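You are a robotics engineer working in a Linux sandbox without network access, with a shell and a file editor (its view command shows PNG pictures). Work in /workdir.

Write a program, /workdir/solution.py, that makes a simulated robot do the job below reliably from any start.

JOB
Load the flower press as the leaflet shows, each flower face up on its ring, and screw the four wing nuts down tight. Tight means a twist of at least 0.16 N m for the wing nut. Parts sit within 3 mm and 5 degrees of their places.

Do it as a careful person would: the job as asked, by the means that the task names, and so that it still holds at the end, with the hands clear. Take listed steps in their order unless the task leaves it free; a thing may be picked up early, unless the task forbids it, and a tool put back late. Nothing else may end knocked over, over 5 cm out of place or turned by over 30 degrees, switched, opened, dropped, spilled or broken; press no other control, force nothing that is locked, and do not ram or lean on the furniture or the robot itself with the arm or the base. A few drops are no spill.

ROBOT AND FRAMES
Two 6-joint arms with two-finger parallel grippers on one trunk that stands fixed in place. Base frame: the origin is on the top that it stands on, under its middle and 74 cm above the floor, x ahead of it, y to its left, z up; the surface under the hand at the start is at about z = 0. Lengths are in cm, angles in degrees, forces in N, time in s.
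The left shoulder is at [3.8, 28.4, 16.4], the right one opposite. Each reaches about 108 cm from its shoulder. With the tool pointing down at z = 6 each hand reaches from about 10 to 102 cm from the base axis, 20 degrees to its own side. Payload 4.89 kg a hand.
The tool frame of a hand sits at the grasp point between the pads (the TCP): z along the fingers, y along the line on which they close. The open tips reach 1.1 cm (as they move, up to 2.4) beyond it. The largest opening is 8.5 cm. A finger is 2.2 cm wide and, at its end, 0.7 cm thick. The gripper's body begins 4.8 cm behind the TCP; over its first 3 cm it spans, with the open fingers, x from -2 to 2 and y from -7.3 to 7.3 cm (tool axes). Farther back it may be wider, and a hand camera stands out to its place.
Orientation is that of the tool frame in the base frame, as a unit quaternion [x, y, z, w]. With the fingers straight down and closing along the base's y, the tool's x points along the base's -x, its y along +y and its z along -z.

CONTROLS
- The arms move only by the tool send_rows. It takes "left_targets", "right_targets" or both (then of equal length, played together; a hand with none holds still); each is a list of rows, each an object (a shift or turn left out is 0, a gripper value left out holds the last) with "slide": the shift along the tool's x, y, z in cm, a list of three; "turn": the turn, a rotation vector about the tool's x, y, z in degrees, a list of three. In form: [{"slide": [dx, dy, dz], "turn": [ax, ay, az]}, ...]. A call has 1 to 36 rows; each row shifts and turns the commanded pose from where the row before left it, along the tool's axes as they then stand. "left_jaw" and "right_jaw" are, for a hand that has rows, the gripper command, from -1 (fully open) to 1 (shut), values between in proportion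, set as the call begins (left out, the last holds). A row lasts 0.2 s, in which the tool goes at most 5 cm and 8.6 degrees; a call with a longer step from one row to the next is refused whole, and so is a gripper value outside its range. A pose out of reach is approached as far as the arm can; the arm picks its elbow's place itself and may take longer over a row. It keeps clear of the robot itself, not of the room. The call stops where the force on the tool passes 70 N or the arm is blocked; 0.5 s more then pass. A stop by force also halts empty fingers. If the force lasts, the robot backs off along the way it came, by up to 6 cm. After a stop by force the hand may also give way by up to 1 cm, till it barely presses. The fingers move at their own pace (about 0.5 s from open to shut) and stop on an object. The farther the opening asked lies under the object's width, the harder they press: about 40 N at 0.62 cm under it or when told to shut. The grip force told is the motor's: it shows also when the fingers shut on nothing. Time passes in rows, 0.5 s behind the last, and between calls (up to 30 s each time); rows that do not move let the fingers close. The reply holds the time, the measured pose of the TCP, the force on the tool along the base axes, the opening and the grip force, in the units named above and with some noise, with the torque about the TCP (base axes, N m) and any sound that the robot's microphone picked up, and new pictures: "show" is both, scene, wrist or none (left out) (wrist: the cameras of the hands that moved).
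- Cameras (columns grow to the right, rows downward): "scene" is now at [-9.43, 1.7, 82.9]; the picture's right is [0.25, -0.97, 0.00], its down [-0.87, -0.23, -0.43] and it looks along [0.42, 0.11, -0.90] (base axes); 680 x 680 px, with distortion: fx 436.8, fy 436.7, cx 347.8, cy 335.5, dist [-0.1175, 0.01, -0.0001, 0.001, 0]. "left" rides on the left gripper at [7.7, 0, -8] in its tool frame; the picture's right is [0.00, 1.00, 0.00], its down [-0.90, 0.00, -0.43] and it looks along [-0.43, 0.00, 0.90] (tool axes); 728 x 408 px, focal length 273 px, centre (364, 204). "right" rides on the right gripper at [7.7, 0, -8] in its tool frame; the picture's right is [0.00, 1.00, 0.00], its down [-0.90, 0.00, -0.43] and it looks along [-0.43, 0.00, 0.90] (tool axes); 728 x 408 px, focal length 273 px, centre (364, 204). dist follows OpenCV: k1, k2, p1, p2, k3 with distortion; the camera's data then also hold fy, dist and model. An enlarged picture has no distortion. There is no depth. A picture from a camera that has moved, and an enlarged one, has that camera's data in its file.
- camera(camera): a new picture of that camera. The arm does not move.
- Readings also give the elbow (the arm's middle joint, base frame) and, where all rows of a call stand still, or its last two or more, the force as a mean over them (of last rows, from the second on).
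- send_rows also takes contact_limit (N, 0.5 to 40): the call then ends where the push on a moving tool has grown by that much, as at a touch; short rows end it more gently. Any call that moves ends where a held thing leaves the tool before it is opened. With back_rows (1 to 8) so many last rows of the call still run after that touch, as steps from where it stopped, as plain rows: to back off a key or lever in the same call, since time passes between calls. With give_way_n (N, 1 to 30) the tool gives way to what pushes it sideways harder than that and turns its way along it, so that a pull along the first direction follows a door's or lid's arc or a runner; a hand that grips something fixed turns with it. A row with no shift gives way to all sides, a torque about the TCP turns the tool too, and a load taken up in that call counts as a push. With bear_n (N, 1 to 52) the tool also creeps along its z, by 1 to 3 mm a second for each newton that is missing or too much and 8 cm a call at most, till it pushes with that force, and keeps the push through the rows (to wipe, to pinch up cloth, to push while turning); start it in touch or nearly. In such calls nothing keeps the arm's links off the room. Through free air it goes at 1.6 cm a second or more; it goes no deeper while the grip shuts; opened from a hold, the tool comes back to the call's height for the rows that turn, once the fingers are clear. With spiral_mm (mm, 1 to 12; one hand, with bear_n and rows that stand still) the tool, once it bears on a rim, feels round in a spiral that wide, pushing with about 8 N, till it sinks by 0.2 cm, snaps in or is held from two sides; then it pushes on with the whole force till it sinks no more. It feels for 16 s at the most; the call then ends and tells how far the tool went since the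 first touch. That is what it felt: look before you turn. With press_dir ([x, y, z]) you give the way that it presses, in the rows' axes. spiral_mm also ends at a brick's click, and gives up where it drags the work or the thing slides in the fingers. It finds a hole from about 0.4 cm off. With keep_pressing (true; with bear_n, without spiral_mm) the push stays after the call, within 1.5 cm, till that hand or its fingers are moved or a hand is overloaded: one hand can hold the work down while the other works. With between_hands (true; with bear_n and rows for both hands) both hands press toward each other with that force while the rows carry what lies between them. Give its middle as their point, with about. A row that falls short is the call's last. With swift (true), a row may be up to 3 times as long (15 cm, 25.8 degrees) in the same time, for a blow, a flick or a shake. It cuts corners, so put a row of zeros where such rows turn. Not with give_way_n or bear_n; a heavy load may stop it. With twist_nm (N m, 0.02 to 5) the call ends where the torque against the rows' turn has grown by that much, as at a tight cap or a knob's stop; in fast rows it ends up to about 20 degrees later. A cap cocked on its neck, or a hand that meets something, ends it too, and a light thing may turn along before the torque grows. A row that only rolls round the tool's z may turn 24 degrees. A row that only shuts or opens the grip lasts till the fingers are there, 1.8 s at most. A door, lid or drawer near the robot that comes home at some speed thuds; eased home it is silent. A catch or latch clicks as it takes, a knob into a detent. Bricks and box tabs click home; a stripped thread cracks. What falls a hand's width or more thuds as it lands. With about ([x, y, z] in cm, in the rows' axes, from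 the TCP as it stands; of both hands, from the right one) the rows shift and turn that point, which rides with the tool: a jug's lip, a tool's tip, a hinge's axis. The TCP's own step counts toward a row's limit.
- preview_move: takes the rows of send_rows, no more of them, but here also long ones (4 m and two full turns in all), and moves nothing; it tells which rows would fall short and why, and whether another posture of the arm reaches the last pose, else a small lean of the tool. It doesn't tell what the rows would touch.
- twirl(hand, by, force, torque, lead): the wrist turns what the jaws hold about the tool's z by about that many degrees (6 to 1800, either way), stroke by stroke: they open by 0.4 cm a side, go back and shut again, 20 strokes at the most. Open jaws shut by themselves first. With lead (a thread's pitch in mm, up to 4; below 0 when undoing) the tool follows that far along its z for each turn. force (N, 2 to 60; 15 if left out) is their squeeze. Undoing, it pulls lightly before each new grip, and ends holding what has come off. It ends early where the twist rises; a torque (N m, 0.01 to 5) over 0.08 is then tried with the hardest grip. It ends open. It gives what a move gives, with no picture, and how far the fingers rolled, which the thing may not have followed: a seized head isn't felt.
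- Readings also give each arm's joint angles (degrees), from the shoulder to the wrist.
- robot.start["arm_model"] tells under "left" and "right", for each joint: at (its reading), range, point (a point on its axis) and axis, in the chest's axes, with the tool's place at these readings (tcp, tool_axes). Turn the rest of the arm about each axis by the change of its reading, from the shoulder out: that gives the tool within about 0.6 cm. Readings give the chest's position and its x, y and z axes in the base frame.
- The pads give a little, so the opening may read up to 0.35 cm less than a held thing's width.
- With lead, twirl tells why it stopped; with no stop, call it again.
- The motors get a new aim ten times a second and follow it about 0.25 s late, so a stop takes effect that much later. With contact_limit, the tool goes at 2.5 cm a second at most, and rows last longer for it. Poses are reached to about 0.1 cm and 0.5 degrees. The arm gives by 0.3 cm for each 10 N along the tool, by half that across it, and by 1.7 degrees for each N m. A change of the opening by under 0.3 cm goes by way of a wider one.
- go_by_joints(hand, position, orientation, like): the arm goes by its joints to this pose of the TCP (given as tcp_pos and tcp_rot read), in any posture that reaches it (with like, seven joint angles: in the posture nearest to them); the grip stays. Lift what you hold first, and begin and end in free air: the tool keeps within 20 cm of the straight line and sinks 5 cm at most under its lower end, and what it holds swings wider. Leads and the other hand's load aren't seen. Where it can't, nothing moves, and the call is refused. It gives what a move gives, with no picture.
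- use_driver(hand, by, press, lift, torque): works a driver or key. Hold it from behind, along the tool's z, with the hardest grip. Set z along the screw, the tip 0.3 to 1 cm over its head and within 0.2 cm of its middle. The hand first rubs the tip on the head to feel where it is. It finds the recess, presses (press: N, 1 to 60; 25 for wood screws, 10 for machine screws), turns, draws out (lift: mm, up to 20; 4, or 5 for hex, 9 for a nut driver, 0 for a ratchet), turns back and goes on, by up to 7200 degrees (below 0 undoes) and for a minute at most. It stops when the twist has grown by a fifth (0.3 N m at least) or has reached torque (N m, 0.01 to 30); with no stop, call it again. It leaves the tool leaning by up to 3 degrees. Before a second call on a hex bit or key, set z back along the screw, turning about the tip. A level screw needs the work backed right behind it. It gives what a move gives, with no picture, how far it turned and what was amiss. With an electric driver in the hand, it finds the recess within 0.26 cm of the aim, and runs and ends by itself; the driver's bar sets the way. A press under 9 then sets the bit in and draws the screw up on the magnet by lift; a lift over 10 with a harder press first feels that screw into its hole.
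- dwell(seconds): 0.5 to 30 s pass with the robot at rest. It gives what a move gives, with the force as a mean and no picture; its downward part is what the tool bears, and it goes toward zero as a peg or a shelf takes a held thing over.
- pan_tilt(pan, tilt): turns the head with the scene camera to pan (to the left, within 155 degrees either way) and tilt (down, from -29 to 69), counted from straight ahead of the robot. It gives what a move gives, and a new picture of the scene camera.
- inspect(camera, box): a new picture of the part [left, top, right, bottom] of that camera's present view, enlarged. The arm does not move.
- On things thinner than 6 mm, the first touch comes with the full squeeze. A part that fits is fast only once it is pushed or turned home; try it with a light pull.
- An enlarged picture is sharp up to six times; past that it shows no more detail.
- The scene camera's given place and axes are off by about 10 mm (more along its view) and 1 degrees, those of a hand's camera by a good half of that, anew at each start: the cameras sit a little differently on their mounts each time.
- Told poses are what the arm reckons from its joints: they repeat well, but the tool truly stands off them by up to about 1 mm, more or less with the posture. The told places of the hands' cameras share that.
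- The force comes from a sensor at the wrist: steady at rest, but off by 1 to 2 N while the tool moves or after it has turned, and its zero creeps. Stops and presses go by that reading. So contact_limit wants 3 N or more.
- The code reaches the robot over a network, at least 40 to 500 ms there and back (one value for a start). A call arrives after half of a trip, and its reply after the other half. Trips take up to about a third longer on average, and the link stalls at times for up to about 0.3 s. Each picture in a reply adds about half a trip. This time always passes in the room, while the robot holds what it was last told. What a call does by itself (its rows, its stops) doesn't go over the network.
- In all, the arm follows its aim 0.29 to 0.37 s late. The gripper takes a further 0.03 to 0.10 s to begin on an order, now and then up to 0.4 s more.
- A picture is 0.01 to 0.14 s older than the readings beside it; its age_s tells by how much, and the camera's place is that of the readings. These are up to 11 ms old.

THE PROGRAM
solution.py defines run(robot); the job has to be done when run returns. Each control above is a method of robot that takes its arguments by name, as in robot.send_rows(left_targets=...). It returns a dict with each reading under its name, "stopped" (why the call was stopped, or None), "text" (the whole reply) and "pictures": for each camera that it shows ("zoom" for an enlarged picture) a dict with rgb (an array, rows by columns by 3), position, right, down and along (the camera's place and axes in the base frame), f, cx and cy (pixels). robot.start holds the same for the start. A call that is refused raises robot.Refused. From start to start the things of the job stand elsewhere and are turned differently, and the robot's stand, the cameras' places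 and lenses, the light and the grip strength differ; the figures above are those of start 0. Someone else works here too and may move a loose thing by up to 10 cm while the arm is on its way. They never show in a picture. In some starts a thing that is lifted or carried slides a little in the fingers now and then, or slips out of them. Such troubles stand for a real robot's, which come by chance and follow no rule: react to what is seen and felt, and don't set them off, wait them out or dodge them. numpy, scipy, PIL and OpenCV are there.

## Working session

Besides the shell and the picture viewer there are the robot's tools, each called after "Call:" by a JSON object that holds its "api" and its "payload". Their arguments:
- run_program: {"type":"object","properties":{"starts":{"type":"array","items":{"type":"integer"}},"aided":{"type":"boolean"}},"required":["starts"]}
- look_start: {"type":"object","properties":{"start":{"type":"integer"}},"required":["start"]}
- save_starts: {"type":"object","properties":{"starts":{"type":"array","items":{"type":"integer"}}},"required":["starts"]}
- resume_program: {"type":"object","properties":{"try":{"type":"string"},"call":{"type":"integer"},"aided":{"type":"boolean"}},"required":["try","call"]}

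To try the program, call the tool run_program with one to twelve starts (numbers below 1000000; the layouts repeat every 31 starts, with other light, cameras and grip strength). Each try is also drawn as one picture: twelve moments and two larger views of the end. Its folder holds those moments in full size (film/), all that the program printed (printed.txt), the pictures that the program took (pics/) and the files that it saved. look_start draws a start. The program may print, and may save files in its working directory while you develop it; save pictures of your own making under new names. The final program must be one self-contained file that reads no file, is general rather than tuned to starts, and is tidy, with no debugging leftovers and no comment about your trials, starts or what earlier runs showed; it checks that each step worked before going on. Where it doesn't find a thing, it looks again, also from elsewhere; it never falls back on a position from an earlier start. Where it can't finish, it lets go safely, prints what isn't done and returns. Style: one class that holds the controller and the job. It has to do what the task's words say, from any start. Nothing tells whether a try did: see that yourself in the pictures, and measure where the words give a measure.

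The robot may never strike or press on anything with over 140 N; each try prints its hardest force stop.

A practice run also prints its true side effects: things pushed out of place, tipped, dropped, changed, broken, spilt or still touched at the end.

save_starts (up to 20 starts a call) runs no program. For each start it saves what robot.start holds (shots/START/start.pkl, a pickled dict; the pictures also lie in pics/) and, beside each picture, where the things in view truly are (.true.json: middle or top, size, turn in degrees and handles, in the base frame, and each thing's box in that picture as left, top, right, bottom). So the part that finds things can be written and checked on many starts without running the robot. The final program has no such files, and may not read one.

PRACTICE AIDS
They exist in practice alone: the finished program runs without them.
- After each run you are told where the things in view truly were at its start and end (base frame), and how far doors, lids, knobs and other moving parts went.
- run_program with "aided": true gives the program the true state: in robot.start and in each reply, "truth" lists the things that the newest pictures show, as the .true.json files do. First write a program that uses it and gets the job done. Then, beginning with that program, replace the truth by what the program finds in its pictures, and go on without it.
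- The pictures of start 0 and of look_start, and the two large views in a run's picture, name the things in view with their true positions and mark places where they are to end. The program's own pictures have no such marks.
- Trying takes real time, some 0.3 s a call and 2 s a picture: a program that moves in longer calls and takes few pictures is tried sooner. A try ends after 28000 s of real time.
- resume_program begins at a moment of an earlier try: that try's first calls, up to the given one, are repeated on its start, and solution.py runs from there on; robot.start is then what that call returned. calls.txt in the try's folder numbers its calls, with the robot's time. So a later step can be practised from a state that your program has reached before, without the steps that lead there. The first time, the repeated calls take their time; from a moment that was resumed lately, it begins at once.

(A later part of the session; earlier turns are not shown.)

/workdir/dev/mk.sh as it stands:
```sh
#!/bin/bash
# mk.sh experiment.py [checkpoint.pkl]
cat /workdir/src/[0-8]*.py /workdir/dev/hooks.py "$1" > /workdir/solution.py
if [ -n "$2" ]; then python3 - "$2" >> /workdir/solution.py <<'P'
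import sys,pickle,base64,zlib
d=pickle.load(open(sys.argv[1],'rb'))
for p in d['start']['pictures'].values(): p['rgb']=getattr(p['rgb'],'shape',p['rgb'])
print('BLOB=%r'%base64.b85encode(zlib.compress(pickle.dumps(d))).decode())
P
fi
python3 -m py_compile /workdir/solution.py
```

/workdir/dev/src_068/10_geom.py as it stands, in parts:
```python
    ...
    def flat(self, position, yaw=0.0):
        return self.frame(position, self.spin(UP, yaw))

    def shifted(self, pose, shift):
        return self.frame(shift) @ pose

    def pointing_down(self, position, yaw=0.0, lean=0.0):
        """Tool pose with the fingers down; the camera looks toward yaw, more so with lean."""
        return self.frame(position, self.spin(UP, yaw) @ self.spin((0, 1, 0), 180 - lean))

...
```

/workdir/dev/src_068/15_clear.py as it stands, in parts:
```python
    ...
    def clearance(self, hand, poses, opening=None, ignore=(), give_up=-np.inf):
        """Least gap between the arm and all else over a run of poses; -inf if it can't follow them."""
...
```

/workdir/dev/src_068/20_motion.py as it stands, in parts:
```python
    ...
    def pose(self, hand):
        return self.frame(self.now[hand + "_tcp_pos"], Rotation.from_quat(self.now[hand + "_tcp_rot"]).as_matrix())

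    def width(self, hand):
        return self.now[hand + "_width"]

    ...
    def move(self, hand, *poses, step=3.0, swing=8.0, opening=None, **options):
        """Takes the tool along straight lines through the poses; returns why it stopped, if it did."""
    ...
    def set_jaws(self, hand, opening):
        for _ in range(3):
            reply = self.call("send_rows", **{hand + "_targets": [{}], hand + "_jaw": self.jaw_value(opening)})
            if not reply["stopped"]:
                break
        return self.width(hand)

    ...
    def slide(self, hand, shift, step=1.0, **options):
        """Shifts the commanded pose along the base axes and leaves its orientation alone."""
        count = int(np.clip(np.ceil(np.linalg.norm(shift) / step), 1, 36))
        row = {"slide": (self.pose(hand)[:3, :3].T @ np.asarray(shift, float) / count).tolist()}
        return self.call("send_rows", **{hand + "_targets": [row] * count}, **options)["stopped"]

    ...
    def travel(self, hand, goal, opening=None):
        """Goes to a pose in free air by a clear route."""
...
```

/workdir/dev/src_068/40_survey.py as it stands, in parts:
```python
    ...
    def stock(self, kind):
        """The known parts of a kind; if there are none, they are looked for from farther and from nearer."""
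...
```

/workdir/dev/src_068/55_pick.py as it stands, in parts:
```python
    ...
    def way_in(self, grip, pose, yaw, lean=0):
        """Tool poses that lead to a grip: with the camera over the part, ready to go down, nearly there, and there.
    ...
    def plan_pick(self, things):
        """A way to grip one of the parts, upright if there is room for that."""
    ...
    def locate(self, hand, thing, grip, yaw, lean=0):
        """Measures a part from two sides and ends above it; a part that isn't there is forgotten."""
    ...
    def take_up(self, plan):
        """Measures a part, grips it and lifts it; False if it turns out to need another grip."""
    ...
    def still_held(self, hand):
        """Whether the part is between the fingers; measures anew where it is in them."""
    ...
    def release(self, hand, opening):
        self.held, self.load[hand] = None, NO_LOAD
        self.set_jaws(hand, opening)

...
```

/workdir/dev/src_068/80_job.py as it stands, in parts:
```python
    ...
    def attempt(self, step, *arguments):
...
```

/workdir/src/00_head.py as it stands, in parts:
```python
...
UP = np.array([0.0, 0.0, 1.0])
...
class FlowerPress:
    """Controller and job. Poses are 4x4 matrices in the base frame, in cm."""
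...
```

Call:
{"api": "run_program", "payload": {"starts": [20,17,24,25,16]}}

```text
start 20: the program ran to its end; ended at 204 s after 121 calls; force stops 0; side effects: none; picture: runs/069_start20/film.png
truly, at the start (base frame, cm): blotter pad middle [14.9, 23.0, 2.9], turned -125.0 degrees; blotter pad middle [24.2, 51.7, 2.9], turned -98.0 degrees; blotter pad middle [44.6, 41.6, 2.9], turned -112.0 degrees; daisy head middle [47.0, 20.9, 2.3], turned -97.0 degrees; daisy head middle [46.1, 13.8, 2.3], turned -97.0 degrees; daisy head middle [45.2, 6.6, 2.3], turned -97.0 degrees; daisy head middle [44.3, -0.5, 2.3], turned -97.0 degrees; gerbera head middle [43.4, -8.5, 2.3], turned -97.0 degrees; press top board middle [28.7, -7.3, 4.6], turned -79.0 degrees; washer middle [22.4, -24.7, 1.9], turned -85.0 degrees; washer middle [27.4, -24.3, 1.9], turned -85.0 degrees; washer middle [32.4, -23.8, 1.9], turned -85.0 degrees; washer middle [37.3, -23.3, 1.9], turned -85.0 degrees; wing nut middle [12.7, -1.6, 1.0], turned -148.0 degrees; wing nut middle [42.7, -14.9, 1.0], turned 174.0 degrees; wing nut middle [45.7, -23.0, 1.0], turned 40.0 degrees
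truly, at the end (base frame, cm): blotter pad middle [30.4, 13.0, 2.2], turned 0.0 degrees; blotter pad middle [24.2, 51.7, 2.9], turned -98.0 degrees; blotter pad middle [44.6, 41.6, 2.9], turned -112.0 degrees; daisy head middle [47.0, 20.9, 2.3], turned -97.0 degrees; daisy head middle [46.1, 13.8, 2.3], turned -97.0 degrees; daisy head middle [45.2, 6.6, 2.3], turned -97.0 degrees; daisy head middle [44.3, -0.5, 2.3], turned -97.0 degrees; gerbera head middle [43.4, -8.5, 2.3], turned -97.0 degrees; press top board middle [28.7, -7.3, 4.6], turned -79.0 degrees; washer middle [22.4, -24.7, 1.9], turned -85.0 degrees; washer middle [27.4, -24.3, 1.9], turned -85.0 degrees; washer middle [32.4, -23.8, 1.9], turned -85.0 degrees; washer middle [37.3, -23.3, 1.9], turned -85.0 degrees; wing nut middle [12.7, -1.6, 1.0], turned -148.0 degrees; wing nut middle [42.7, -14.9, 1.0], turned 174.0 degrees; wing nut middle [45.7, -23.0, 1.0], turned 40.0 degrees
pad laid

start 17: the program ran to its end; ended at 231 s after 160 calls; force stops 0; side effects: none; picture: runs/069_start17/film.png
truly, at the start (base frame, cm): blotter pad middle [25.6, 30.6, 2.9], turned -58.0 degrees; blotter pad middle [26.3, 52.6, 2.9], turned -101.0 degrees; blotter pad middle [51.0, 39.2, 2.9], turned -81.0 degrees; daisy head middle [44.7, 24.2, 2.3], turned -98.0 degrees; daisy head middle [43.8, 17.0, 2.3], turned -98.0 degrees; daisy head middle [42.9, 9.9, 2.3], turned -98.0 degrees; daisy head middle [41.9, 2.8, 2.3], turned -98.0 degrees; gerbera head middle [40.9, -5.2, 2.3], turned -98.0 degrees; press top board middle [22.6, -6.7, 4.6], turned -89.0 degrees; washer middle [25.2, -25.6, 1.9], turned -89.0 degrees; washer middle [30.2, -25.6, 1.9], turned -89.0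 degrees; washer middle [35.2, -25.5, 1.9], turned -89.0 degrees; washer middle [40.2, -25.4, 1.9], turned -89.0 degrees; wing nut middle [20.7, -18.9, 1.0], turned -55.0 degrees; wing nut middle [55.1, -28.8, 1.0], turned -143.0 degrees; wing nut middle [53.8, -23.3, 1.0], turned 91.0 degrees
truly, at the end (base frame, cm): blotter pad middle [30.4, 13.0, 2.2], turned -90.0 degrees; blotter pad middle [30.5, 13.0, 3.6], turned 180.0 degrees; blotter pad middle [30.5, 13.0, 2.9], turned 180.0 degrees; daisy head middle [44.7, 24.2, 2.3], turned -98.0 degrees; daisy head middle [43.8, 17.0, 2.3], turned -98.0 degrees; daisy head middle [42.9, 9.9, 2.3], turned -98.0 degrees; daisy head middle [41.9, 2.8, 2.3], turned -98.0 degrees; gerbera head middle [40.9, -5.2, 2.3], turned -98.0 degrees; press top board middle [22.6, -6.7, 4.6], turned -89.0 degrees; washer middle [25.2, -25.6, 1.9], turned -89.0 degrees; washer middle [30.2, -25.6, 1.9], turned -89.0 degrees; washer middle [35.2, -25.5, 1.9], turned -89.0 degrees; washer middle [40.2, -25.4, 1.9], turned -89.0 degrees; wing nut middle [20.7, -18.9, 1.0], turned -55.0 degrees; wing nut middle [55.1, -28.8, 1.0], turned -143.0 degrees; wing nut middle [53.8, -23.3, 1.0], turned 91.0 degrees
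pad laid
pad laid
pad laid

start 24: the program ran to its end; ended at 298 s after 165 calls; force stops 0; side effects: none; picture: runs/069_start24/film.png
truly, at the start (base frame, cm): blotter pad middle [22.7, 32.6, 2.9], turned -106.0 degrees; blotter pad middle [23.3, 53.3, 2.9], turned -82.0 degrees; blotter pad middle [51.4, 40.5, 2.9], turned -66.0 degrees; daisy head middle [41.3, 21.1, 2.3], turned -86.0 degrees; daisy head middle [41.8, 13.9, 2.3], turned -86.0 degrees; daisy head middle [42.3, 6.7, 2.3], turned -86.0 degrees; daisy head middle [42.8, -0.5, 2.3], turned -86.0 degrees; gerbera head middle [43.4, -8.5, 2.3], turned -86.0 degrees; press top board middle [19.5, -1.3, 4.6], turned -55.0 degrees; washer middle [28.4, -27.6, 1.9], turned -84.0 degrees; washer middle [33.4, -27.0, 1.9], turned -84.0 degrees; washer middle [38.3, -26.5, 1.9], turned -84.0 degrees; washer middle [43.3, -25.9, 1.9], turned -84.0 degrees; wing nut middle [20.3, -27.9, 1.0], turned -40.0 degrees; wing nut middle [8.8, -20.9, 1.0], turned 117.0 degrees; wing nut middle [4.7, -13.3, 1.0], turned 2.0 degrees
truly, at the end (base frame, cm): blotter pad middle [30.4, 13.1, 2.9], turned 91.0 degrees; blotter pad middle [30.5, 13.0, 2.2], turned -89.0 degrees; blotter pad middle [30.5, 13.0, 3.6], turned 1.0 degrees; daisy head middle [41.3, 21.1, 2.3], turned -86.0 degrees; daisy head middle [41.8, 13.9, 2.3], turned -86.0 degrees; daisy head middle [42.3, 6.7, 2.3], turned -86.0 degrees; daisy head middle [42.8, -0.5, 2.3], turned -86.0 degrees; press top board middle [19.5, -1.3, 4.6], turned -55.0 degrees; wing nut middle [20.3, -27.9, 1.0], turned -40.0 degrees; wing nut middle [8.8, -20.9, 1.0], turned 117.0 degrees; wing nut middle [4.7, -13.3, 1.0],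 turned 2.0 degrees; peg board middle [42.3, 6.3, 1.0], turned -86.0 degrees; leaflet middle [61.7, 4.2, 13.3], turned -88.0 degrees; parts board middle [36.2, -29.6, 0.9], turned -84.0 degrees; rest block middle [22.7, 32.6, 1.3], turned -106.0 degrees
pad laid
pad laid
pad laid

start 25: the program ran to its end; ended at 229 s after 162 calls; force stops 0; side effects: none; picture: runs/069_start25/film.png
truly, at the start (base frame, cm): blotter pad middle [23.6, 32.3, 2.9], turned -72.0 degrees; blotter pad middle [20.2, 53.9, 2.9], turned -101.0 degrees; blotter pad middle [50.4, 40.2, 2.9], turned -68.0 degrees; daisy head middle [40.8, 23.0, 2.3], turned -80.0 degrees; daisy head middle [42.1, 15.9, 2.3], turned -80.0 degrees; daisy head middle [43.4, 8.8, 2.3], turned -80.0 degrees; daisy head middle [44.8, 1.7, 2.3], turned -80.0 degrees; gerbera head middle [46.2, -6.1, 2.3], turned -80.0 degrees; press top board middle [18.2, -4.7, 4.6], turned -64.0 degrees; washer middle [19.9, -20.3, 1.9], turned -95.0 degrees; washer middle [24.9, -20.7, 1.9], turned -95.0 degrees; washer middle [29.9, -21.1, 1.9], turned -95.0 degrees; washer middle [34.9, -21.5, 1.9], turned -95.0 degrees; wing nut middle [42.8, -24.5, 1.0], turned -131.0 degrees; wing nut middle [9.7, -21.4, 1.0], turned -25.0 degrees; wing nut middle [23.2, -24.6, 1.8], turned 7.0 degrees
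truly, at the end (base frame, cm): blotter pad middle [30.5, 13.1, 2.2], turned -179.0 degrees; blotter pad middle [30.5, 13.0, 3.6], turned -90.0 degrees; blotter pad middle [30.5, 13.0, 2.9], turned -90.0 degrees; daisy head middle [40.8, 23.0, 2.3], turned -80.0 degrees; daisy head middle [42.1, 15.9, 2.3], turned -80.0 degrees; daisy head middle [43.4, 8.8, 2.3], turned -80.0 degrees; daisy head middle [44.8, 1.7, 2.3], turned -80.0 degrees; gerbera head middle [46.2, -6.1, 2.3], turned -80.0 degrees; press top board middle [18.2, -4.7, 4.6], turned -64.0 degrees; washer middle [19.9, -20.3, 1.9], turned -95.0 degrees; washer middle [24.9, -20.7, 1.9], turned -95.0 degrees; washer middle [29.9, -21.1, 1.9], turned -95.0 degrees; washer middle [34.9, -21.5, 1.9], turned -95.0 degrees; wing nut middle [42.8, -24.5, 1.0], turned -131.0 degrees; wing nut middle [9.7, -21.4, 1.0], turned -25.0 degrees; wing nut middle [23.2, -24.6, 1.8], turned 7.0 degrees
pad laid
pad laid
pad laid

start 16: the program crashed; ended at 483 s after 376 calls; force stops 0; side effects: none; picture: runs/069_start16/film.png
truly, at the start (base frame, cm): blotter pad middle [27.3, 30.8, 2.9], turned -87.0 degrees; blotter pad middle [25.2, 56.2, 2.9], turned -79.0 degrees; blotter pad middle [49.0, 42.3, 2.9], turned -101.0 degrees; daisy head middle [44.1, 28.7, 2.3], turned -88.0 degrees; daisy head middle [44.4, 21.5, 2.3], turned -88.0 degrees; daisy head middle [44.7, 14.3, 2.3], turned -88.0 degrees; daisy head middle [45.0, 7.1, 2.3], turned -88.0 degrees; gerbera head middle [45.3, -0.9, 2.3], turned -88.0 degrees; press top board middle [31.1, -5.7, 4.6], turned -93.0 degrees; washer middle [22.9, -20.5, 1.9], turned -88.0 degrees; washer middle [27.8, -20.3, 1.9],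 turned -88.0 degrees; washer middle [32.8, -20.2, 1.9], turned -88.0 degrees; washer middle [37.8, -20.0, 1.9], turned -88.0 degrees; wing nut middle [47.5, -33.5, 1.0], turned -109.0 degrees; wing nut middle [45.0, -22.8, 1.0], turned -72.0 degrees; wing nut middle [10.3, -23.3, 1.0], turned 151.0 degrees
truly, at the end (base frame, cm): blotter pad middle [27.3, 30.8, 2.9], turned -87.0 degrees; blotter pad middle [30.4, 13.0, 2.2], turned -90.0 degrees; blotter pad middle [49.0, 42.3, 2.9], turned -101.0 degrees; daisy head middle [44.1, 28.7, 2.3], turned -88.0 degrees; gerbera head middle [45.3, -0.9, 2.3], turned -88.0 degrees; press top board middle [30.5, 13.0, 4.6], turned -90.0 degrees; washer middle [22.9, -20.5, 1.9], turned -88.0 degrees; washer middle [27.8, -20.3, 1.9], turned -88.0 degrees; washer middle [32.8, -20.2, 1.9], turned -88.0 degrees; washer middle [32.2, -36.3, 0.1], turned -88.0 degrees; wing nut middle [47.5, -33.5, 1.0], turned -109.0 degrees; wing nut middle [45.0, -22.8, 1.0], turned -72.0 degrees; wing nut middle [10.3, -23.3, 1.0], turned 151.0 degrees; wing nut middle [16.2, -29.1, 1.0], turned -122.0 degrees; parts board middle [30.4, -23.1, 0.9], turned -88.0 degrees; rest block middle [31.1, -5.7, 1.3], turned -93.0 degrees
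Trying again: the washer did not come along
Trying again: the washer did not come along
Trying again: the washer did not come along
Trying again: the washer did not come along
Trying again: the washer did not come along
Traceback (most recent call last):
  File "solution.py", line 2012, in run
    s.attempt(s.lay_washer,CROSSWISE[k]); print('washer laid'); s.things+=others
    ~~~~~~~~~^^^^^^^^^^^^^^^^^^^^^^^^^^^
  File "solution.py", line 1908, in attempt
    return step(*arguments)
  File "solution.py", line 1772, in lay_washer
    hand = self.pick("washer")
  File "solution.py", line 1562, in pick
    if self.take_up(plan):
       ~~~~~~~~~~~~^^^^^^
  File "solution.py", line 1497, in take_up
    self.require(self.still_held(hand), f"the {kind} did not come along")
    ~~~~~~~~~~~~^^^^^^^^^^^^^^^^^^^^^^^^^^^^^^^^^^^^^^^^^^^^^^^^^^^^^^^^^
  File "solution.py", line 456, in require
    raise RuntimeError(trouble)
RuntimeError: the washer did not come along
```

```bash
cd /workdir; grep -vE "preview|brass|sight|stroke|held at" runs/069_start16/log.txt | cut -c1-200 | tail -32; n=$(grep gripped runs/069_start16/log.txt | sed -n 3p | sed 's/.*#\([0-9]*\)\].*/\1/'); awk -v n=$n '{k=substr($1,2)+0} k>n-24 && k<=n+2' runs/069_start16/text.txt | cut -c1-260; grep -n "def tip_reach" -A8 src/*.py
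```

```text
[179s #140] board short 0.095
[186s #145] pick washer right [ 37.87 -19.87   2.  ] washer 2.379 0 0.005 0
[191s #151] locate washer [ 37.82 -20.04   2.  ] miss 0.012
[199s #157] gripped right [37.84, -20.03, 3.5] F [0.3, 0.4, -0.2] T [-0.07, 0.04, 0.0] w 2.41 3.8 
[201s #159] in hand washer 0.958 [ 0.02 -0.02  0.   -1.33 -0.56 -0.  ]
[211s #167] pick washer left [ 32.  -36.    0.2] washer 30 0 1.5 0
[220s #173] locate washer [ 32.03 -36.03   0.19] miss 0.017
[244s #192] gripped left [32.08, -36.01, 2.55] F [0.5, -0.7, 3.2] T [-0.11, -0.02, -0.03] w 2.09 1.6 
[246s #193] SETBACK the washer did not come along
[260s #203] pick washer right [ 32.1  -36.17   2.  ] washer 2.379 0 1.5 0
[265s #209] locate washer [ 32.03 -36.24   0.21] miss 0.019
[288s #228] gripped right [32.12, -36.25, 2.62] F [0.0, 0.1, -0.3] T [0.01, -0.03, -0.01] w 2.09 0.0 
[291s #229] SETBACK the washer did not come along
[296s #237] pick washer right [ 32.05 -36.25   2.  ] washer -177.621 0 0.911 0
[306s #243] locate washer [ 32.11 -36.23   0.16] miss 0.028
[329s #262] gripped right [32.18, -36.29, 2.59] F [0.5, 0.3, 0.0] T [-0.05, 0.1, -0.02] w 2.12 0.0 
[332s #264] in hand washer 0.194 [  0.08  -0.02  -0.02 -27.77  33.88   0.25]
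[332s #264] SETBACK the washer did not come along
[332s #265] in hand washer 0.181 [  0.09  -0.02  -0.02 -27.75  32.98  -0.01]
[342s #274] pick washer right [ 32.14 -36.19   2.  ] washer 2.379 0 0.5 0
[347s #280] locate washer [ 32.13 -36.29   0.21] miss 0.015
[373s #299] gripped right [32.19, -36.31, 2.58] F [-0.2, 0.2, 0.0] T [-0.03, -0.03, -0.02] w 2.09 0.1 
[376s #301] in hand washer 0.181 [  0.06   0.03   0.01  16.67 -32.9    0.35]
[376s #301] SETBACK the washer did not come along
[376s #302] in hand washer 0.181 [  0.07   0.04   0.02  16.04 -32.09   0.33]
[394s #313] pick washer left [ 32.15 -36.26   2.  ] washer -177.621 0 0.5 145
[403s #319] locate washer [ 32.19 -36.26   0.25] miss 0.014
[427s #338] gripped left [32.19, -36.32, 2.57] F [-0.1, 0.0, -0.4] T [0.02, 0.02, -0.03] w 2.09 0.0 
[429s #339] SETBACK the washer did not come along
[452s #350] pick washer left [ 32.18 -36.3    2.  ] washer 2.379 -20 1.5 0
[455s #356] locate washer [ 32.22 -36.33   0.21] miss 0.0
[481s #375] gripped left [32.65, -36.26, 2.62] F [0.0, 0.0, 0.1] T [-0.02, 0.01, 0.02] w 2.09 0.0 
#169 send_rows {'left_targets': 28, 'left_jaw': 0.15294117647058836} l=[38.79, -32.14, 11.04] j=[56.7, 48.7, 0.0, 54.8, 103.3, 90.3, 86.8] w=3.65 F=[0.6, -0.4, -4.8] left joints allow a turn about the tool's z of: [260.0, -80.0]
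#170 inspect {'camera': 'left', 'box': [202, 0, 519, 177]} 2.30 times; it has an f, cx and cy of its own
#171 preview_move {'left_targets': 6} l=None j=None w=None F=None every row is in reach
#172 send_rows {'left_targets': 4, 'left_jaw': 0.15294117647058836} l=[32.03, -36.01, 6.22] j=[62.1, 52.5, 0.0, 55.1, 107.7, 89.7, 92.2] w=3.65 F=[0.5, -0.3, -4.8] left joints allow a turn about the tool's z of: [260.0, -80.0]
#173 inspect {'camera': 'left', 'box': [206, 133, 509, 302]} 2.40 times; it has an f, cx and cy of its own
#174 preview_move {'left_targets': 3} l=None j=None w=None F=None every row is in reach
#175 send_rows {'left_targets': 1, 'left_jaw': 0.2705882352941177} l=[32.02, -36.01, 6.2] j=[62.1, 52.5, 0.0, 55.2, 107.8, 89.7, 92.1] w=3.13 F=[0.6, 0.0, -4.8] left_mean force: [0.52, -0.12, -4.81] | right_mean force: [-0.2, 0.13, 0.07] | left joints allow a 
#176 send_rows {'left_targets': 9, 'contact_limit': 5} l=[32.07, -36.06, 2.66] j=[62.2, 54.7, 0.0, 56.2, 110.7, 90.3, 92.3] w=3.13 F=[-0.2, -0.3, -0.1] left joints allow a turn about the tool's z of: [260.0, -80.0]
#177 send_rows {'left_targets': 7, 'contact_limit': 4} l=[32.05, -36.0, 2.33] j=[62.2, 54.8, 0.0, 56.5, 111.1, 90.3, 92.3] w=3.13 F=[0.0, 0.3, 0.5] left joints allow a turn about the tool's z of: [260.0, -80.0] | stopped in row 6 (left hand): the force on the 
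#178 send_rows {'left_targets': 1} l=[32.04, -35.98, 2.33] j=[62.1, 54.6, 0.0, 57.2, 111.9, 89.7, 92.1] w=3.16 F=[0.1, 0.2, 0.4] left joints allow a turn about the tool's z of: [260.0, -80.0]
#179 send_rows {'left_targets': 1, 'left_jaw': 0.39294117647058824} l=[32.03, -35.99, 2.42] j=[62.1, 54.5, 0.0, 57.1, 111.8, 89.7, 92.1] w=2.55 F=[0.2, 0.1, 0.1] left_mean force: [0.08, 0.11, 0.34] | right_mean force: [0.0, 0.05, 0.16] | left joints allow a tu
#180 send_rows {'left_targets': 1, 'left_jaw': 0.47058823529411764} l=[32.06, -36.01, 2.53] j=[62.1, 54.5, 0.0, 57.1, 111.8, 89.7, 92.1] w=2.23 F=[-0.1, 0.5, 3.2] left_mean force: [0.01, 0.47, 2.37] | right_mean force: [0.05, 0.09, 0.2] | left joints allow a t
#181 send_rows {'left_targets': 1, 'left_jaw': 0.3999999999999999} l=[32.03, -35.97, 2.37] j=[62.1, 54.5, 0.0, 57.2, 111.9, 89.7, 92.1] w=2.55 F=[0.0, 0.4, 0.5] left_mean force: [0.1, 0.41, 1.04] | right_mean force: [0.13, 0.15, 0.34] | left joints allow a tur
#182 send_rows {'left_targets': 1, 'left_jaw': 0.4776470588235293} l=[32.05, -36.01, 2.51] j=[62.1, 54.4, 0.0, 57.2, 111.9, 89.7, 92.1] w=2.23 F=[0.0, 0.4, 3.1] left_mean force: [-0.09, 0.39, 2.48] | right_mean force: [0.04, 0.05, 0.3] | left joints allow a tu
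#183 send_rows {'left_targets': 1, 'left_jaw': 0.4070588235294118} l=[32.05, -36.02, 2.4] j=[62.1, 54.8, 0.0, 56.6, 111.2, 89.8, 92.1] w=2.55 F=[-0.2, 0.3, 0.5] left_mean force: [-0.17, 0.3, 1.21] | right_mean force: [-0.02, 0.12, 0.38] | left joints allow a t
#184 send_rows {'left_targets': 1, 'left_jaw': 0.4847058823529412} l=[32.07, -36.02, 2.54] j=[62.1, 54.7, 0.0, 56.6, 111.1, 89.8, 92.1] w=2.15 F=[-0.2, 0.1, 2.8] left_mean force: [-0.13, 0.19, 2.49] | right_mean force: [-0.02, 0.25, 0.3] | left joints allow a 
#185 send_rows {'left_targets': 1, 'left_jaw': 0.4141176470588235} l=[32.04, -36.01, 2.35] j=[62.1, 54.7, 0.0, 56.7, 111.3, 89.8, 92.1] w=2.55 F=[-0.1, 0.1, 0.7] left_mean force: [-0.29, 0.25, 1.51] | right_mean force: [-0.08, 0.28, 0.1] | left joints allow a 
#186 send_rows {'left_targets': 1, 'left_jaw': 0.4917647058823529} l=[32.06, -36.03, 2.56] j=[62.1, 54.6, 0.0, 56.7, 111.3, 89.8, 92.1] w=2.15 F=[0.0, 0.7, 4.0] left_mean force: [-0.16, 0.59, 3.17] | right_mean force: [-0.02, 0.24, 0.05] | left joints allow a 
#187 send_rows {'left_targets': 1, 'left_jaw': 0.42117647058823526} l=[32.05, -35.99, 2.51] j=[62.1, 54.5, 0.0, 57.1, 111.7, 89.8, 92.1] w=2.49 F=[0.7, -0.8, 2.7] left_mean force: [0.3, -0.07, 3.36] | right_mean force: [-0.05, 0.18, 0.0] | left joints allow a 
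#188 send_rows {'left_targets': 1, 'left_jaw': 0.4988235294117648} l=[32.06, -36.0, 2.53] j=[62.1, 54.4, 0.0, 57.2, 111.9, 89.8, 92.1] w=2.2 F=[0.7, -0.3, 3.3] left_mean force: [0.68, -0.43, 3.3] | right_mean force: [0.0, 0.22, -0.09] | left joints allow a tur
#189 send_rows {'left_targets': 1, 'left_jaw': 0.42823529411764705} l=[32.05, -35.97, 2.42] j=[62.1, 54.5, 0.0, 57.1, 111.7, 89.8, 92.1] w=2.44 F=[0.2, 0.3, 1.2] left_mean force: [0.37, 0.11, 1.28] | right_mean force: [0.03, 0.25, -0.07] | left joints allow a 
#190 send_rows {'left_targets': 1, 'left_jaw': 0.5058823529411764} l=[32.04, -36.0, 2.55] j=[62.1, 54.5, 0.0, 57.1, 111.7, 89.8, 92.1] w=2.12 F=[-0.1, 1.1, 4.0] left_mean force: [-0.17, 0.85, 3.17] | right_mean force: [-0.06, 0.28, 0.01] | left joints allow a 
#191 send_rows {'left_targets': 1, 'left_jaw': 0.43529411764705883} l=[32.08, -36.04, 2.48] j=[62.1, 54.5, 0.0, 57.2, 112.0, 89.8, 92.1] w=2.44 F=[0.4, -0.8, 2.8] left_mean force: [0.27, -0.26, 3.09] | right_mean force: [0.0, 0.31, 0.03] | left joints allow a 
#192 send_rows {'left_targets': 1, 'left_jaw': 0.5129411764705882} l=[32.08, -36.01, 2.55] j=[62.1, 54.6, 0.0, 56.9, 111.5, 89.9, 92.1] w=2.09 F=[0.5, -0.7, 3.2] left_mean force: [0.41, -0.92, 3.24] | right_mean force: [0.09, 0.35, 0.04] | left joints allow a 
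#193 send_rows {'left_targets': 10} l=[32.07, -35.98, 6.86] j=[62.1, 52.3, 0.0, 54.4, 106.5, 89.9, 92.1] w=2.03 F=[0.0, 0.2, -0.4] left joints allow a turn about the tool's z of: [260.0, -80.0]
#194 send_rows {'left_targets': 1, 'left_jaw': 0.24705882352941178} l=[32.07, -35.99, 6.86] j=[62.1, 52.3, 0.0, 54.4, 106.5, 89.9, 92.1] w=3.25 F=[-0.1, 0.2, -0.7] left_mean force: [-0.08, 0.19, -0.51] | right_mean force: [-0.06, 0.14, 0.11] | left joints allo
src/10_geom.py:59:    def tip_reach(opening):
src/10_geom.py-60-        """How far the finger tips stand beyond the TCP."""
src/10_geom.py-61-        return 2.4 - 0.93 * (5.715 - np.sqrt(5.715 ** 2 - (opening / 2 - 0.5) ** 2))
src/10_geom.py-62-
src/10_geom.py-63-    # ---------------------------------------------------------- kinematics
src/10_geom.py-64-
src/10_geom.py-65-    def read_arm(self, hand):
src/10_geom.py-66-        model = self.robot.start["arm_model"][hand]
src/10_geom.py-67-        real = [i for i, axis in enumerate(model["axis"]) if any(axis)]
```

```bash
cd /workdir && cat > dev/e82.py <<'EOF'
def run(robot):
    s=FlowerPress(robot); s.attempt(s.get_ready)
    ws=sorted((w for w in s.stock('washer') if w.pose[2,3]>1.5),key=lambda w:-w.pose[0,3])
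    plan=s.plan_pick(ws[:1]); hand=plan.hand; s.take_up(plan)
    free=max(((x,y) for x in range(20,46,2) for y in range(-40,-30,2)),key=lambda p:s.clearance(hand,[s.pointing_down((*p,3),0)],3,('table',)))
    goal=s.pointing_down((*free,1.1+s.held.pose[2,3]),0)
    s.travel(hand,s.shifted(goal,4*UP)); s.move(hand,goal,step=0.5,contact_limit=4)
    s.release(hand,3.2); s.slide(hand,5*UP,step=2)
    thing=SimpleNamespace(kind='washer',pose=s.flat((*free,0.2)))
    out=open('out.txt','a')
    for rep in range(2):
      for down,asked in ((0,2.25),(0.15,2.25),(0.3,2.25),(0.5,2.2),(0.3,2.12),(0.15,2.3)):
        try:
            yaw=17*rep+10*down
            s.locate(hand,thing,'washer',yaw)
            *_,ready,near,goal=s.way_in('washer',thing.pose,yaw)
            s.set_jaws(hand,2.9)
            s.move(hand,ready,near,step=0.5,contact_limit=5); f0=s.now[hand+'_wrist_force'][2]
            s.move(hand,goal,step=0.15,contact_limit=4)
            st=lambda: f"z{s.pose(hand)[2,3]:.2f} F{s.now[hand+'_wrist_force'][2]-f0:.1f} w{s.width(hand)} {s.now[hand+'_finger_force']}N | "
            line=f"down {down} asked {asked} z {thing.pose[2,3]:.2f}: "+st()
            s.slide(hand,-down*UP-1e-3*UP,step=0.1); line+=st()
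            s.set_jaws(hand,asked); line+=st()
            s.held=SimpleNamespace(hand=hand,kind='washer',pose=np.linalg.inv(s.pose(hand))@thing.pose,width=2.4,watched=True)
            s.slide(hand,3*UP,step=0.4); line+=st()
            ok=s.still_held(hand); line+=f"{ok} {s.held.pose[:3,3]} tilt {np.degrees(np.arccos(min(1,abs(s.held.pose[2,2])))):.0f}"
            print(line,file=out,flush=True)
            s.slide(hand,(2.6-s.pose(hand)[2,3])*UP,step=0.5); s.release(hand,3.4); s.slide(hand,4*UP,step=2)
        except RuntimeError as e:
            print('ERR',e,file=out,flush=True)
EOF
dev/mk.sh dev/e82.py
```

```text
(no output)
```

Call:
{"api": "run_program", "payload": {"starts": [16,22,25]}}

```text
start 16: the program ran to its end; ended at 343 s after 313 calls; force stops 0; side effects: none; picture: runs/070_start16/film.png
truly, at the start (base frame, cm): blotter pad middle [27.3, 30.8, 2.9], turned -87.0 degrees; blotter pad middle [25.2, 56.2, 2.9], turned -79.0 degrees; blotter pad middle [49.0, 42.3, 2.9], turned -101.0 degrees; daisy head middle [44.1, 28.7, 2.3], turned -88.0 degrees; daisy head middle [44.4, 21.5, 2.3], turned -88.0 degrees; daisy head middle [44.7, 14.3, 2.3], turned -88.0 degrees; daisy head middle [45.0, 7.1, 2.3], turned -88.0 degrees; gerbera head middle [45.3, -0.9, 2.3], turned -88.0 degrees; press top board middle [31.1, -5.7, 4.6], turned -93.0 degrees; washer middle [22.9, -20.5, 1.9], turned -88.0 degrees; washer middle [27.8, -20.3, 1.9], turned -88.0 degrees; washer middle [32.8, -20.2, 1.9], turned -88.0 degrees; washer middle [37.8, -20.0, 1.9], turned -88.0 degrees; wing nut middle [47.5, -33.5, 1.0], turned -109.0 degrees; wing nut middle [45.0, -22.8, 1.0], turned -72.0 degrees; wing nut middle [10.3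, -23.3, 1.0], turned 151.0 degrees
truly, at the end (base frame, cm): blotter pad middle [27.3, 30.8, 2.9], turned -87.0 degrees; blotter pad middle [25.2, 56.2, 2.9], turned -79.0 degrees; blotter pad middle [49.0, 42.3, 2.9], turned -101.0 degrees; daisy head middle [44.1, 28.7, 2.3], turned -88.0 degrees; daisy head middle [44.4, 21.5, 2.3], turned -88.0 degrees; daisy head middle [44.7, 14.3, 2.3], turned -88.0 degrees; daisy head middle [45.0, 7.1, 2.3], turned -88.0 degrees; gerbera head middle [45.3, -0.9, 2.3], turned -88.0 degrees; press top board middle [31.1, -5.7, 4.6], turned -93.0 degrees; washer middle [22.9, -20.5, 1.9], turned -88.0 degrees; washer middle [27.8, -20.3, 1.9], turned -88.0 degrees; washer middle [32.8, -20.2, 1.9], turned -88.0 degrees; washer middle [32.0, -39.8, 0.1], turned -96.0 degrees; wing nut middle [47.5, -33.5, 1.0], turned -109.0 degrees; wing nut middle [45.0, -22.8, 1.0], turned -72.0 degrees; wing nut middle [10.3, -23.3, 1.0], turned 151.0 degrees

start 22: the program ran to its end; ended at 363 s after 311 calls; force stops 0; side effects: none; picture: runs/070_start22/film.png
truly, at the start (base frame, cm): blotter pad middle [23.1, 29.0, 2.9], turned -102.0 degrees; blotter pad middle [24.4, 53.5, 2.9], turned -89.0 degrees; blotter pad middle [53.5, 39.0, 2.9], turned -73.0 degrees; daisy head middle [48.0, 17.0, 2.3], turned -102.0 degrees; daisy head middle [46.5, 10.0, 2.3], turned -102.0 degrees; daisy head middle [45.1, 2.9, 2.3], turned -102.0 degrees; daisy head middle [43.6, -4.1, 2.3], turned -102.0 degrees; gerbera head middle [42.0, -12.0, 2.3], turned -102.0 degrees; press top board middle [21.9, -4.0, 4.6], turned -124.0 degrees; washer middle [25.0, -22.2, 1.9], turned -90.0 degrees; washer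 middle [30.0, -22.2, 1.9], turned -90.0 degrees; washer middle [35.0, -22.2, 1.9], turned -90.0 degrees; washer middle [40.0, -22.2, 1.9], turned -90.0 degrees; wing nut middle [30.7, -29.8, 1.8], turned -156.0 degrees; wing nut middle [46.7, -24.9, 1.0], turned 157.0 degrees; wing nut middle [29.2, -38.6, 1.0], turned 55.0 degrees
truly, at the end (base frame, cm): blotter pad middle [23.1, 29.0, 2.9], turned -102.0 degrees; blotter pad middle [24.4, 53.5, 2.9], turned -89.0 degrees; blotter pad middle [53.5, 39.0, 2.9], turned -73.0 degrees; daisy head middle [48.0, 17.0, 2.3], turned -102.0 degrees; daisy head middle [46.5, 10.0, 2.3], turned -102.0 degrees; daisy head middle [45.1, 2.9, 2.3], turned -102.0 degrees; daisy head middle [43.6, -4.1, 2.3], turned -102.0 degrees; gerbera head middle [42.0, -12.0, 2.3], turned -102.0 degrees; press top board middle [21.9, -4.0, 4.6], turned -124.0 degrees; washer middle [25.0, -22.2, 1.9], turned -90.0 degrees; washer middle [30.0, -22.2, 1.9], turned -90.0 degrees; washer middle [35.0, -22.2, 1.9], turned -90.0 degrees; washer middle [44.6, -41.1, 0.1], turned -90.0 degrees; wing nut middle [30.7, -29.8, 1.8], turned -156.0 degrees; wing nut middle [46.7, -24.9, 1.0], turned 157.0 degrees; wing nut middle [29.2, -38.6, 1.0], turned 55.0 degrees

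start 25: the program ran to its end; ended at 372 s after 312 calls; force stops 0; side effects: none; picture: runs/070_start25/film.png
truly, at the start (base frame, cm): blotter pad middle [23.6, 32.3, 2.9], turned -72.0 degrees; blotter pad middle [20.2, 53.9, 2.9], turned -101.0 degrees; blotter pad middle [50.4, 40.2, 2.9], turned -68.0 degrees; daisy head middle [40.8, 23.0, 2.3], turned -80.0 degrees; daisy head middle [42.1, 15.9, 2.3], turned -80.0 degrees; daisy head middle [43.4, 8.8, 2.3], turned -80.0 degrees; daisy head middle [44.8, 1.7, 2.3], turned -80.0 degrees; gerbera head middle [46.2, -6.1, 2.3], turned -80.0 degrees; press top board middle [18.2, -4.7, 4.6], turned -64.0 degrees; washer middle [19.9, -20.3, 1.9], turned -95.0 degrees; washer middle [24.9, -20.7, 1.9], turned -95.0 degrees; washer middle [29.9, -21.1, 1.9], turned -95.0 degrees; washer middle [34.9, -21.5, 1.9], turned -95.0 degrees; wing nut middle [42.8, -24.5, 1.0], turned -131.0 degrees; wing nut middle [9.7, -21.4, 1.0], turned -25.0 degrees; wing nut middle [23.2, -24.6, 1.8], turned 7.0 degrees
truly, at the end (base frame, cm): blotter pad middle [23.6, 32.3, 2.9], turned -72.0 degrees; blotter pad middle [20.2, 53.9, 2.9], turned -101.0 degrees; blotter pad middle [50.4, 40.2, 2.9], turned -68.0 degrees; daisy head middle [40.8, 23.0, 2.3], turned -80.0 degrees; daisy head middle [42.1, 15.9, 2.3], turned -80.0 degrees; daisy head middle [43.4, 8.8, 2.3], turned -80.0 degrees; daisy head middle [44.8, 1.7, 2.3], turned -80.0 degrees; gerbera head middle [46.2, -6.1, 2.3], turned -80.0 degrees; press top board middle [18.2, -4.7, 4.6], turned -64.0 degrees; washer middle [19.9, -20.3, 1.9], turned -95.0 degrees; washer middle [24.9, -20.7, 1.9], turned -95.0 degrees;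 washer middle [29.9, -21.1, 1.9], turned -95.0 degrees; washer middle [32.1, -40.4, 0.1], turned -91.0 degrees; wing nut middle [42.8, -24.5, 1.0], turned -131.0 degrees; wing nut middle [9.7, -21.4, 1.0], turned -25.0 degrees; wing nut middle [23.2, -24.6, 1.8], turned 7.0 degrees
```

```bash
cd /workdir; for n in 16 22 25; do echo == $n; cat runs/070_start$n/out.txt; done
```

```text
== 16
down 0 asked 2.25 z 0.17: z2.37 F-0.5 w2.93 0.1N | z2.37 F-0.8 w2.93 0.1N | z2.52 F4.0 w2.23 0.1N | z5.35 F-1.6 w2.23 0.0N | False [0.01 0.04 2.35] tilt 0
down 0.15 asked 2.25 z 0.18: z2.37 F-0.1 w2.87 0.0N | z2.36 F6.2 w2.93 0.5N | z2.60 F13.6 w1.88 2.7N | z2.80 F-0.7 w2.23 0.1N | True [0.06 0.03 2.59] tilt 1
down 0.3 asked 2.25 z 0.11: z2.37 F0.1 w2.96 0.1N | z2.36 F9.6 w2.96 1.0N | z2.46 F12.1 w2.2 2.0N | z5.00 F-0.6 w2.23 0.1N | False [-0.02  0.07  2.35] tilt 0
down 0.5 asked 2.2 z 0.18: z2.38 F1.0 w2.93 0.0N | z2.36 F17.4 w2.96 1.2N | z2.53 F21.8 w2.15 9.9N | z2.97 F0.4 w2.23 0.1N | True [0.07 0.12 2.67] tilt 3
down 0.3 asked 2.12 z 0.18: z2.36 F0.2 w2.93 0.0N | z2.35 F9.9 w2.93 0.6N | z2.57 F3.6 w2.12 0.1N | z5.41 F-1.1 w2.12 0.1N | False [ 0.1  -0.07  2.39] tilt 0
down 0.15 asked 2.3 z 0.17: z2.38 F0.9 w2.93 0.1N | z2.37 F3.8 w2.93 0.1N | z2.56 F13.3 w2.03 5.8N | z2.74 F0.6 w2.32 0.1N | True [0.09 0.11 2.39] tilt 1
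down 0 asked 2.25 z 0.23: z2.36 F0.0 w2.87 0.1N | z2.36 F0.0 w2.87 0.1N | z2.47 F2.7 w2.32 0.9N | z5.33 F-0.2 w2.29 0.1N | False [0.03 0.06 2.24] tilt 0
down 0.15 asked 2.25 z 0.14: z2.35 F1.1 w2.87 0.1N | z2.35 F7.6 w2.87 0.4N | z2.60 F12.4 w1.91 0.0N | z5.15 F0.1 w2.29 0.0N | False [0.03 0.03 2.46] tilt 0
down 0.3 asked 2.25 z 0.20: z2.36 F0.2 w2.93 0.2N | z2.35 F10.2 w2.96 0.8N | z2.58 F15.9 w2.0 1.7N | z4.98 F-0.1 w2.29 0.1N | False [0.03 0.04 2.38] tilt 0
down 0.5 asked 2.2 z 0.18: z2.38 F-0.7 w2.84 0.1N | z2.36 F16.2 w2.93 2.7N | z2.58 F22.9 w1.97 2.6N | z2.88 F0.3 w2.23 0.1N | True [ 0.   -0.08  2.73] tilt 2
down 0.3 asked 2.12 z 0.18: z2.35 F0.0 w2.93 0.5N | z2.33 F9.7 w2.96 0.9N | z2.57 F16.3 w2.0 1.3N | z4.97 F-1.3 w2.12 0.1N | False [0.04 0.12 2.39] tilt 0
down 0.15 asked 2.3 z 0.18: z2.35 F-1.0 w2.93 0.0N | z2.34 F5.3 w2.93 0.5N | z2.58 F12.9 w1.97 1.6N | z5.17 F-1.2 w2.32 0.0N | False [0.05 0.02 2.4 ] tilt 0
== 22
down 0 asked 2.25 z 0.14: z2.39 F0.0 w2.96 0.2N | z2.39 F-0.4 w2.96 0.1N | z2.51 F3.9 w2.28 0.5N | z5.36 F-1.0 w2.24 0.1N | False [0.1  0.05 2.37] tilt 0
down 0.15 asked 2.25 z 0.10: z2.38 F0.5 w2.92 0.8N | z2.37 F5.2 w2.96 0.1N | z2.41 F5.3 w2.4 2.7N | z5.17 F-1.4 w2.24 0.1N | False [0.03 0.02 2.31] tilt 0
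down 0.3 asked 2.25 z 0.17: z2.36 F0.9 w2.92 0.1N | z2.34 F8.9 w2.96 0.0N | z2.58 F14.6 w2.0 2.2N | z5.01 F-0.9 w2.24 0.0N | False [0.08 0.09 2.41] tilt 0
down 0.5 asked 2.2 z 0.14: z2.38 F-0.3 w2.88 0.0N | z2.36 F13.8 w2.92 1.0N | z2.56 F20.0 w1.93 2.1N | z4.83 F-1.1 w2.16 0.2N | False [-0.04  0.1   2.42] tilt 0
down 0.3 asked 2.12 z 0.12: z2.35 F1.4 w2.96 0.2N | z2.34 F8.7 w2.96 0.9N | z2.55 F14.0 w2.12 4.9N | z2.75 F-0.9 w2.08 0.0N | False [0.02 0.02 2.43] tilt 0
down 0.15 asked 2.3 z 0.19: z2.37 F1.0 w2.88 0.4N | z2.36 F3.7 w2.88 0.1N | z2.41 F8.1 w2.28 0.4N | z5.18 F0.1 w2.28 0.1N | False [0.03 0.03 2.22] tilt 0
down 0 asked 2.25 z 0.09: z2.39 F-1.7 w2.88 0.1N | z2.39 F-1.8 w2.88 0.0N | z2.48 F1.5 w2.28 0.3N | z5.35 F-2.3 w2.28 0.0N | False [-0.02  0.07  2.39] tilt 0
down 0.15 asked 2.25 z 0.13: z2.37 F0.0 w2.88 0.0N | z2.36 F5.3 w2.88 0.0N | z2.40 F1.9 w2.28 0.2N | z5.16 F-1.4 w2.28 0.0N | False [-0.   -0.01  2.27] tilt 0
down 0.3 asked 2.25 z 0.21: z2.37 F-0.4 w2.92 0.1N | z2.36 F8.4 w2.92 0.7N | z2.40 F10.1 w2.32 0.2N | z4.96 F-1.1 w2.28 0.1N | False [0.09 0.12 2.19] tilt 0
down 0.5 asked 2.2 z 0.11: z2.35 F-0.3 w2.88 0.0N | z2.33 F13.2 w2.92 1.3N | z2.49 F17.5 w2.12 6.0N | z2.78 F-1.4 w2.24 0.0N | True [ 0.12 -0.13  2.35] tilt 2
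down 0.3 asked 2.12 z 0.12: z2.37 F0.8 w2.96 0.2N | z2.35 F9.6 w2.96 1.1N | z2.56 F2.8 w2.08 0.1N | z5.38 F-0.6 w2.08 0.1N | False [0.08 0.18 2.44] tilt 1
down 0.15 asked 2.3 z 0.16: z2.36 F1.3 w2.88 0.0N | z2.36 F3.9 w2.88 0.3N | z2.44 F6.9 w2.2 4.1N | z2.92 F0.0 w2.28 0.1N | True [ 0.02 -0.1   2.72] tilt 4
== 25
down 0 asked 2.25 z 0.12: z2.37 F0.4 w2.91 0.1N | z2.37 F0.3 w2.96 0.1N | z2.55 F4.9 w2.24 0.2N | z5.30 F0.2 w2.24 0.1N | False [0.03 0.   2.43] tilt 0
down 0.15 asked 2.25 z 0.14: z2.36 F0.3 w2.91 0.1N | z2.36 F3.6 w2.91 0.2N | z2.40 F8.0 w2.29 2.4N | z5.20 F-0.2 w2.24 0.0N | False [0.08 0.06 2.26] tilt 0
down 0.3 asked 2.25 z 0.15: z2.37 F0.1 w2.91 0.0N | z2.36 F10.0 w2.91 0.6N | z2.44 F12.1 w2.29 2.1N | z4.99 F-0.8 w2.24 0.1N | False [0.03 0.03 2.29] tilt 0
down 0.5 asked 2.2 z 0.13: z2.38 F0.6 w2.89 0.1N | z2.37 F16.9 w2.91 1.3N | z2.42 F18.5 w2.24 4.3N | z2.83 F-0.1 w2.13 0.0N | True [0.13 0.05 2.6 ] tilt 4
down 0.3 asked 2.12 z 0.19: z2.37 F-0.4 w2.89 0.0N | z2.37 F9.6 w2.89 0.4N | z2.56 F14.8 w2.13 1.9N | z4.98 F-1.4 w2.08 0.1N | False [0.03 0.03 2.37] tilt 0
down 0.15 asked 2.3 z 0.13: z2.39 F0.3 w2.89 0.0N | z2.39 F3.3 w2.89 0.2N | z2.42 F7.6 w2.31 1.4N | z5.15 F-0.5 w2.29 0.2N | False [0.03 0.04 2.29] tilt 0
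down 0 asked 2.25 z 0.10: z2.40 F-0.1 w2.89 0.0N | z2.40 F-0.3 w2.89 0.1N | z2.45 F1.4 w2.29 0.1N | z5.37 F-0.9 w2.29 0.0N | False [0.02 0.02 2.35] tilt 0
down 0.15 asked 2.25 z 0.18: z2.39 F0.7 w2.89 0.0N | z2.38 F3.4 w2.89 0.2N | z2.57 F3.7 w2.24 0.0N | z5.48 F-0.3 w2.24 0.1N | False [0.1  0.14 2.39] tilt 0
down 0.3 asked 2.25 z 0.15: z2.36 F0.3 w2.91 0.1N | z2.35 F9.6 w2.96 0.9N | z2.39 F11.0 w2.31 1.7N | z4.99 F-1.0 w2.31 1.2N | True [0.04 0.04 2.22] tilt 0
down 0.5 asked 2.2 z 0.16: z2.36 F0.7 w2.91 0.1N | z2.34 F16.2 w2.96 0.8N | z2.39 F17.6 w2.24 2.1N | z4.95 F-0.2 w2.16 0.0N | False [0.01 0.03 2.23] tilt 0
down 0.3 asked 2.12 z 0.14: z2.37 F0.5 w2.89 0.1N | z2.36 F10.3 w2.89 0.2N | z2.41 F13.1 w2.21 3.4N | z2.84 F0.0 w2.13 0.0N | True [ 0.08 -0.01  2.77] tilt 4
down 0.15 asked 2.3 z 0.12: z2.36 F-0.3 w2.91 0.0N | z2.36 F2.9 w2.91 0.5N | z2.40 F6.7 w2.24 1.2N | z5.28 F-1.0 w2.31 0.0N | False [0.02 0.08 2.28] tilt 0
```

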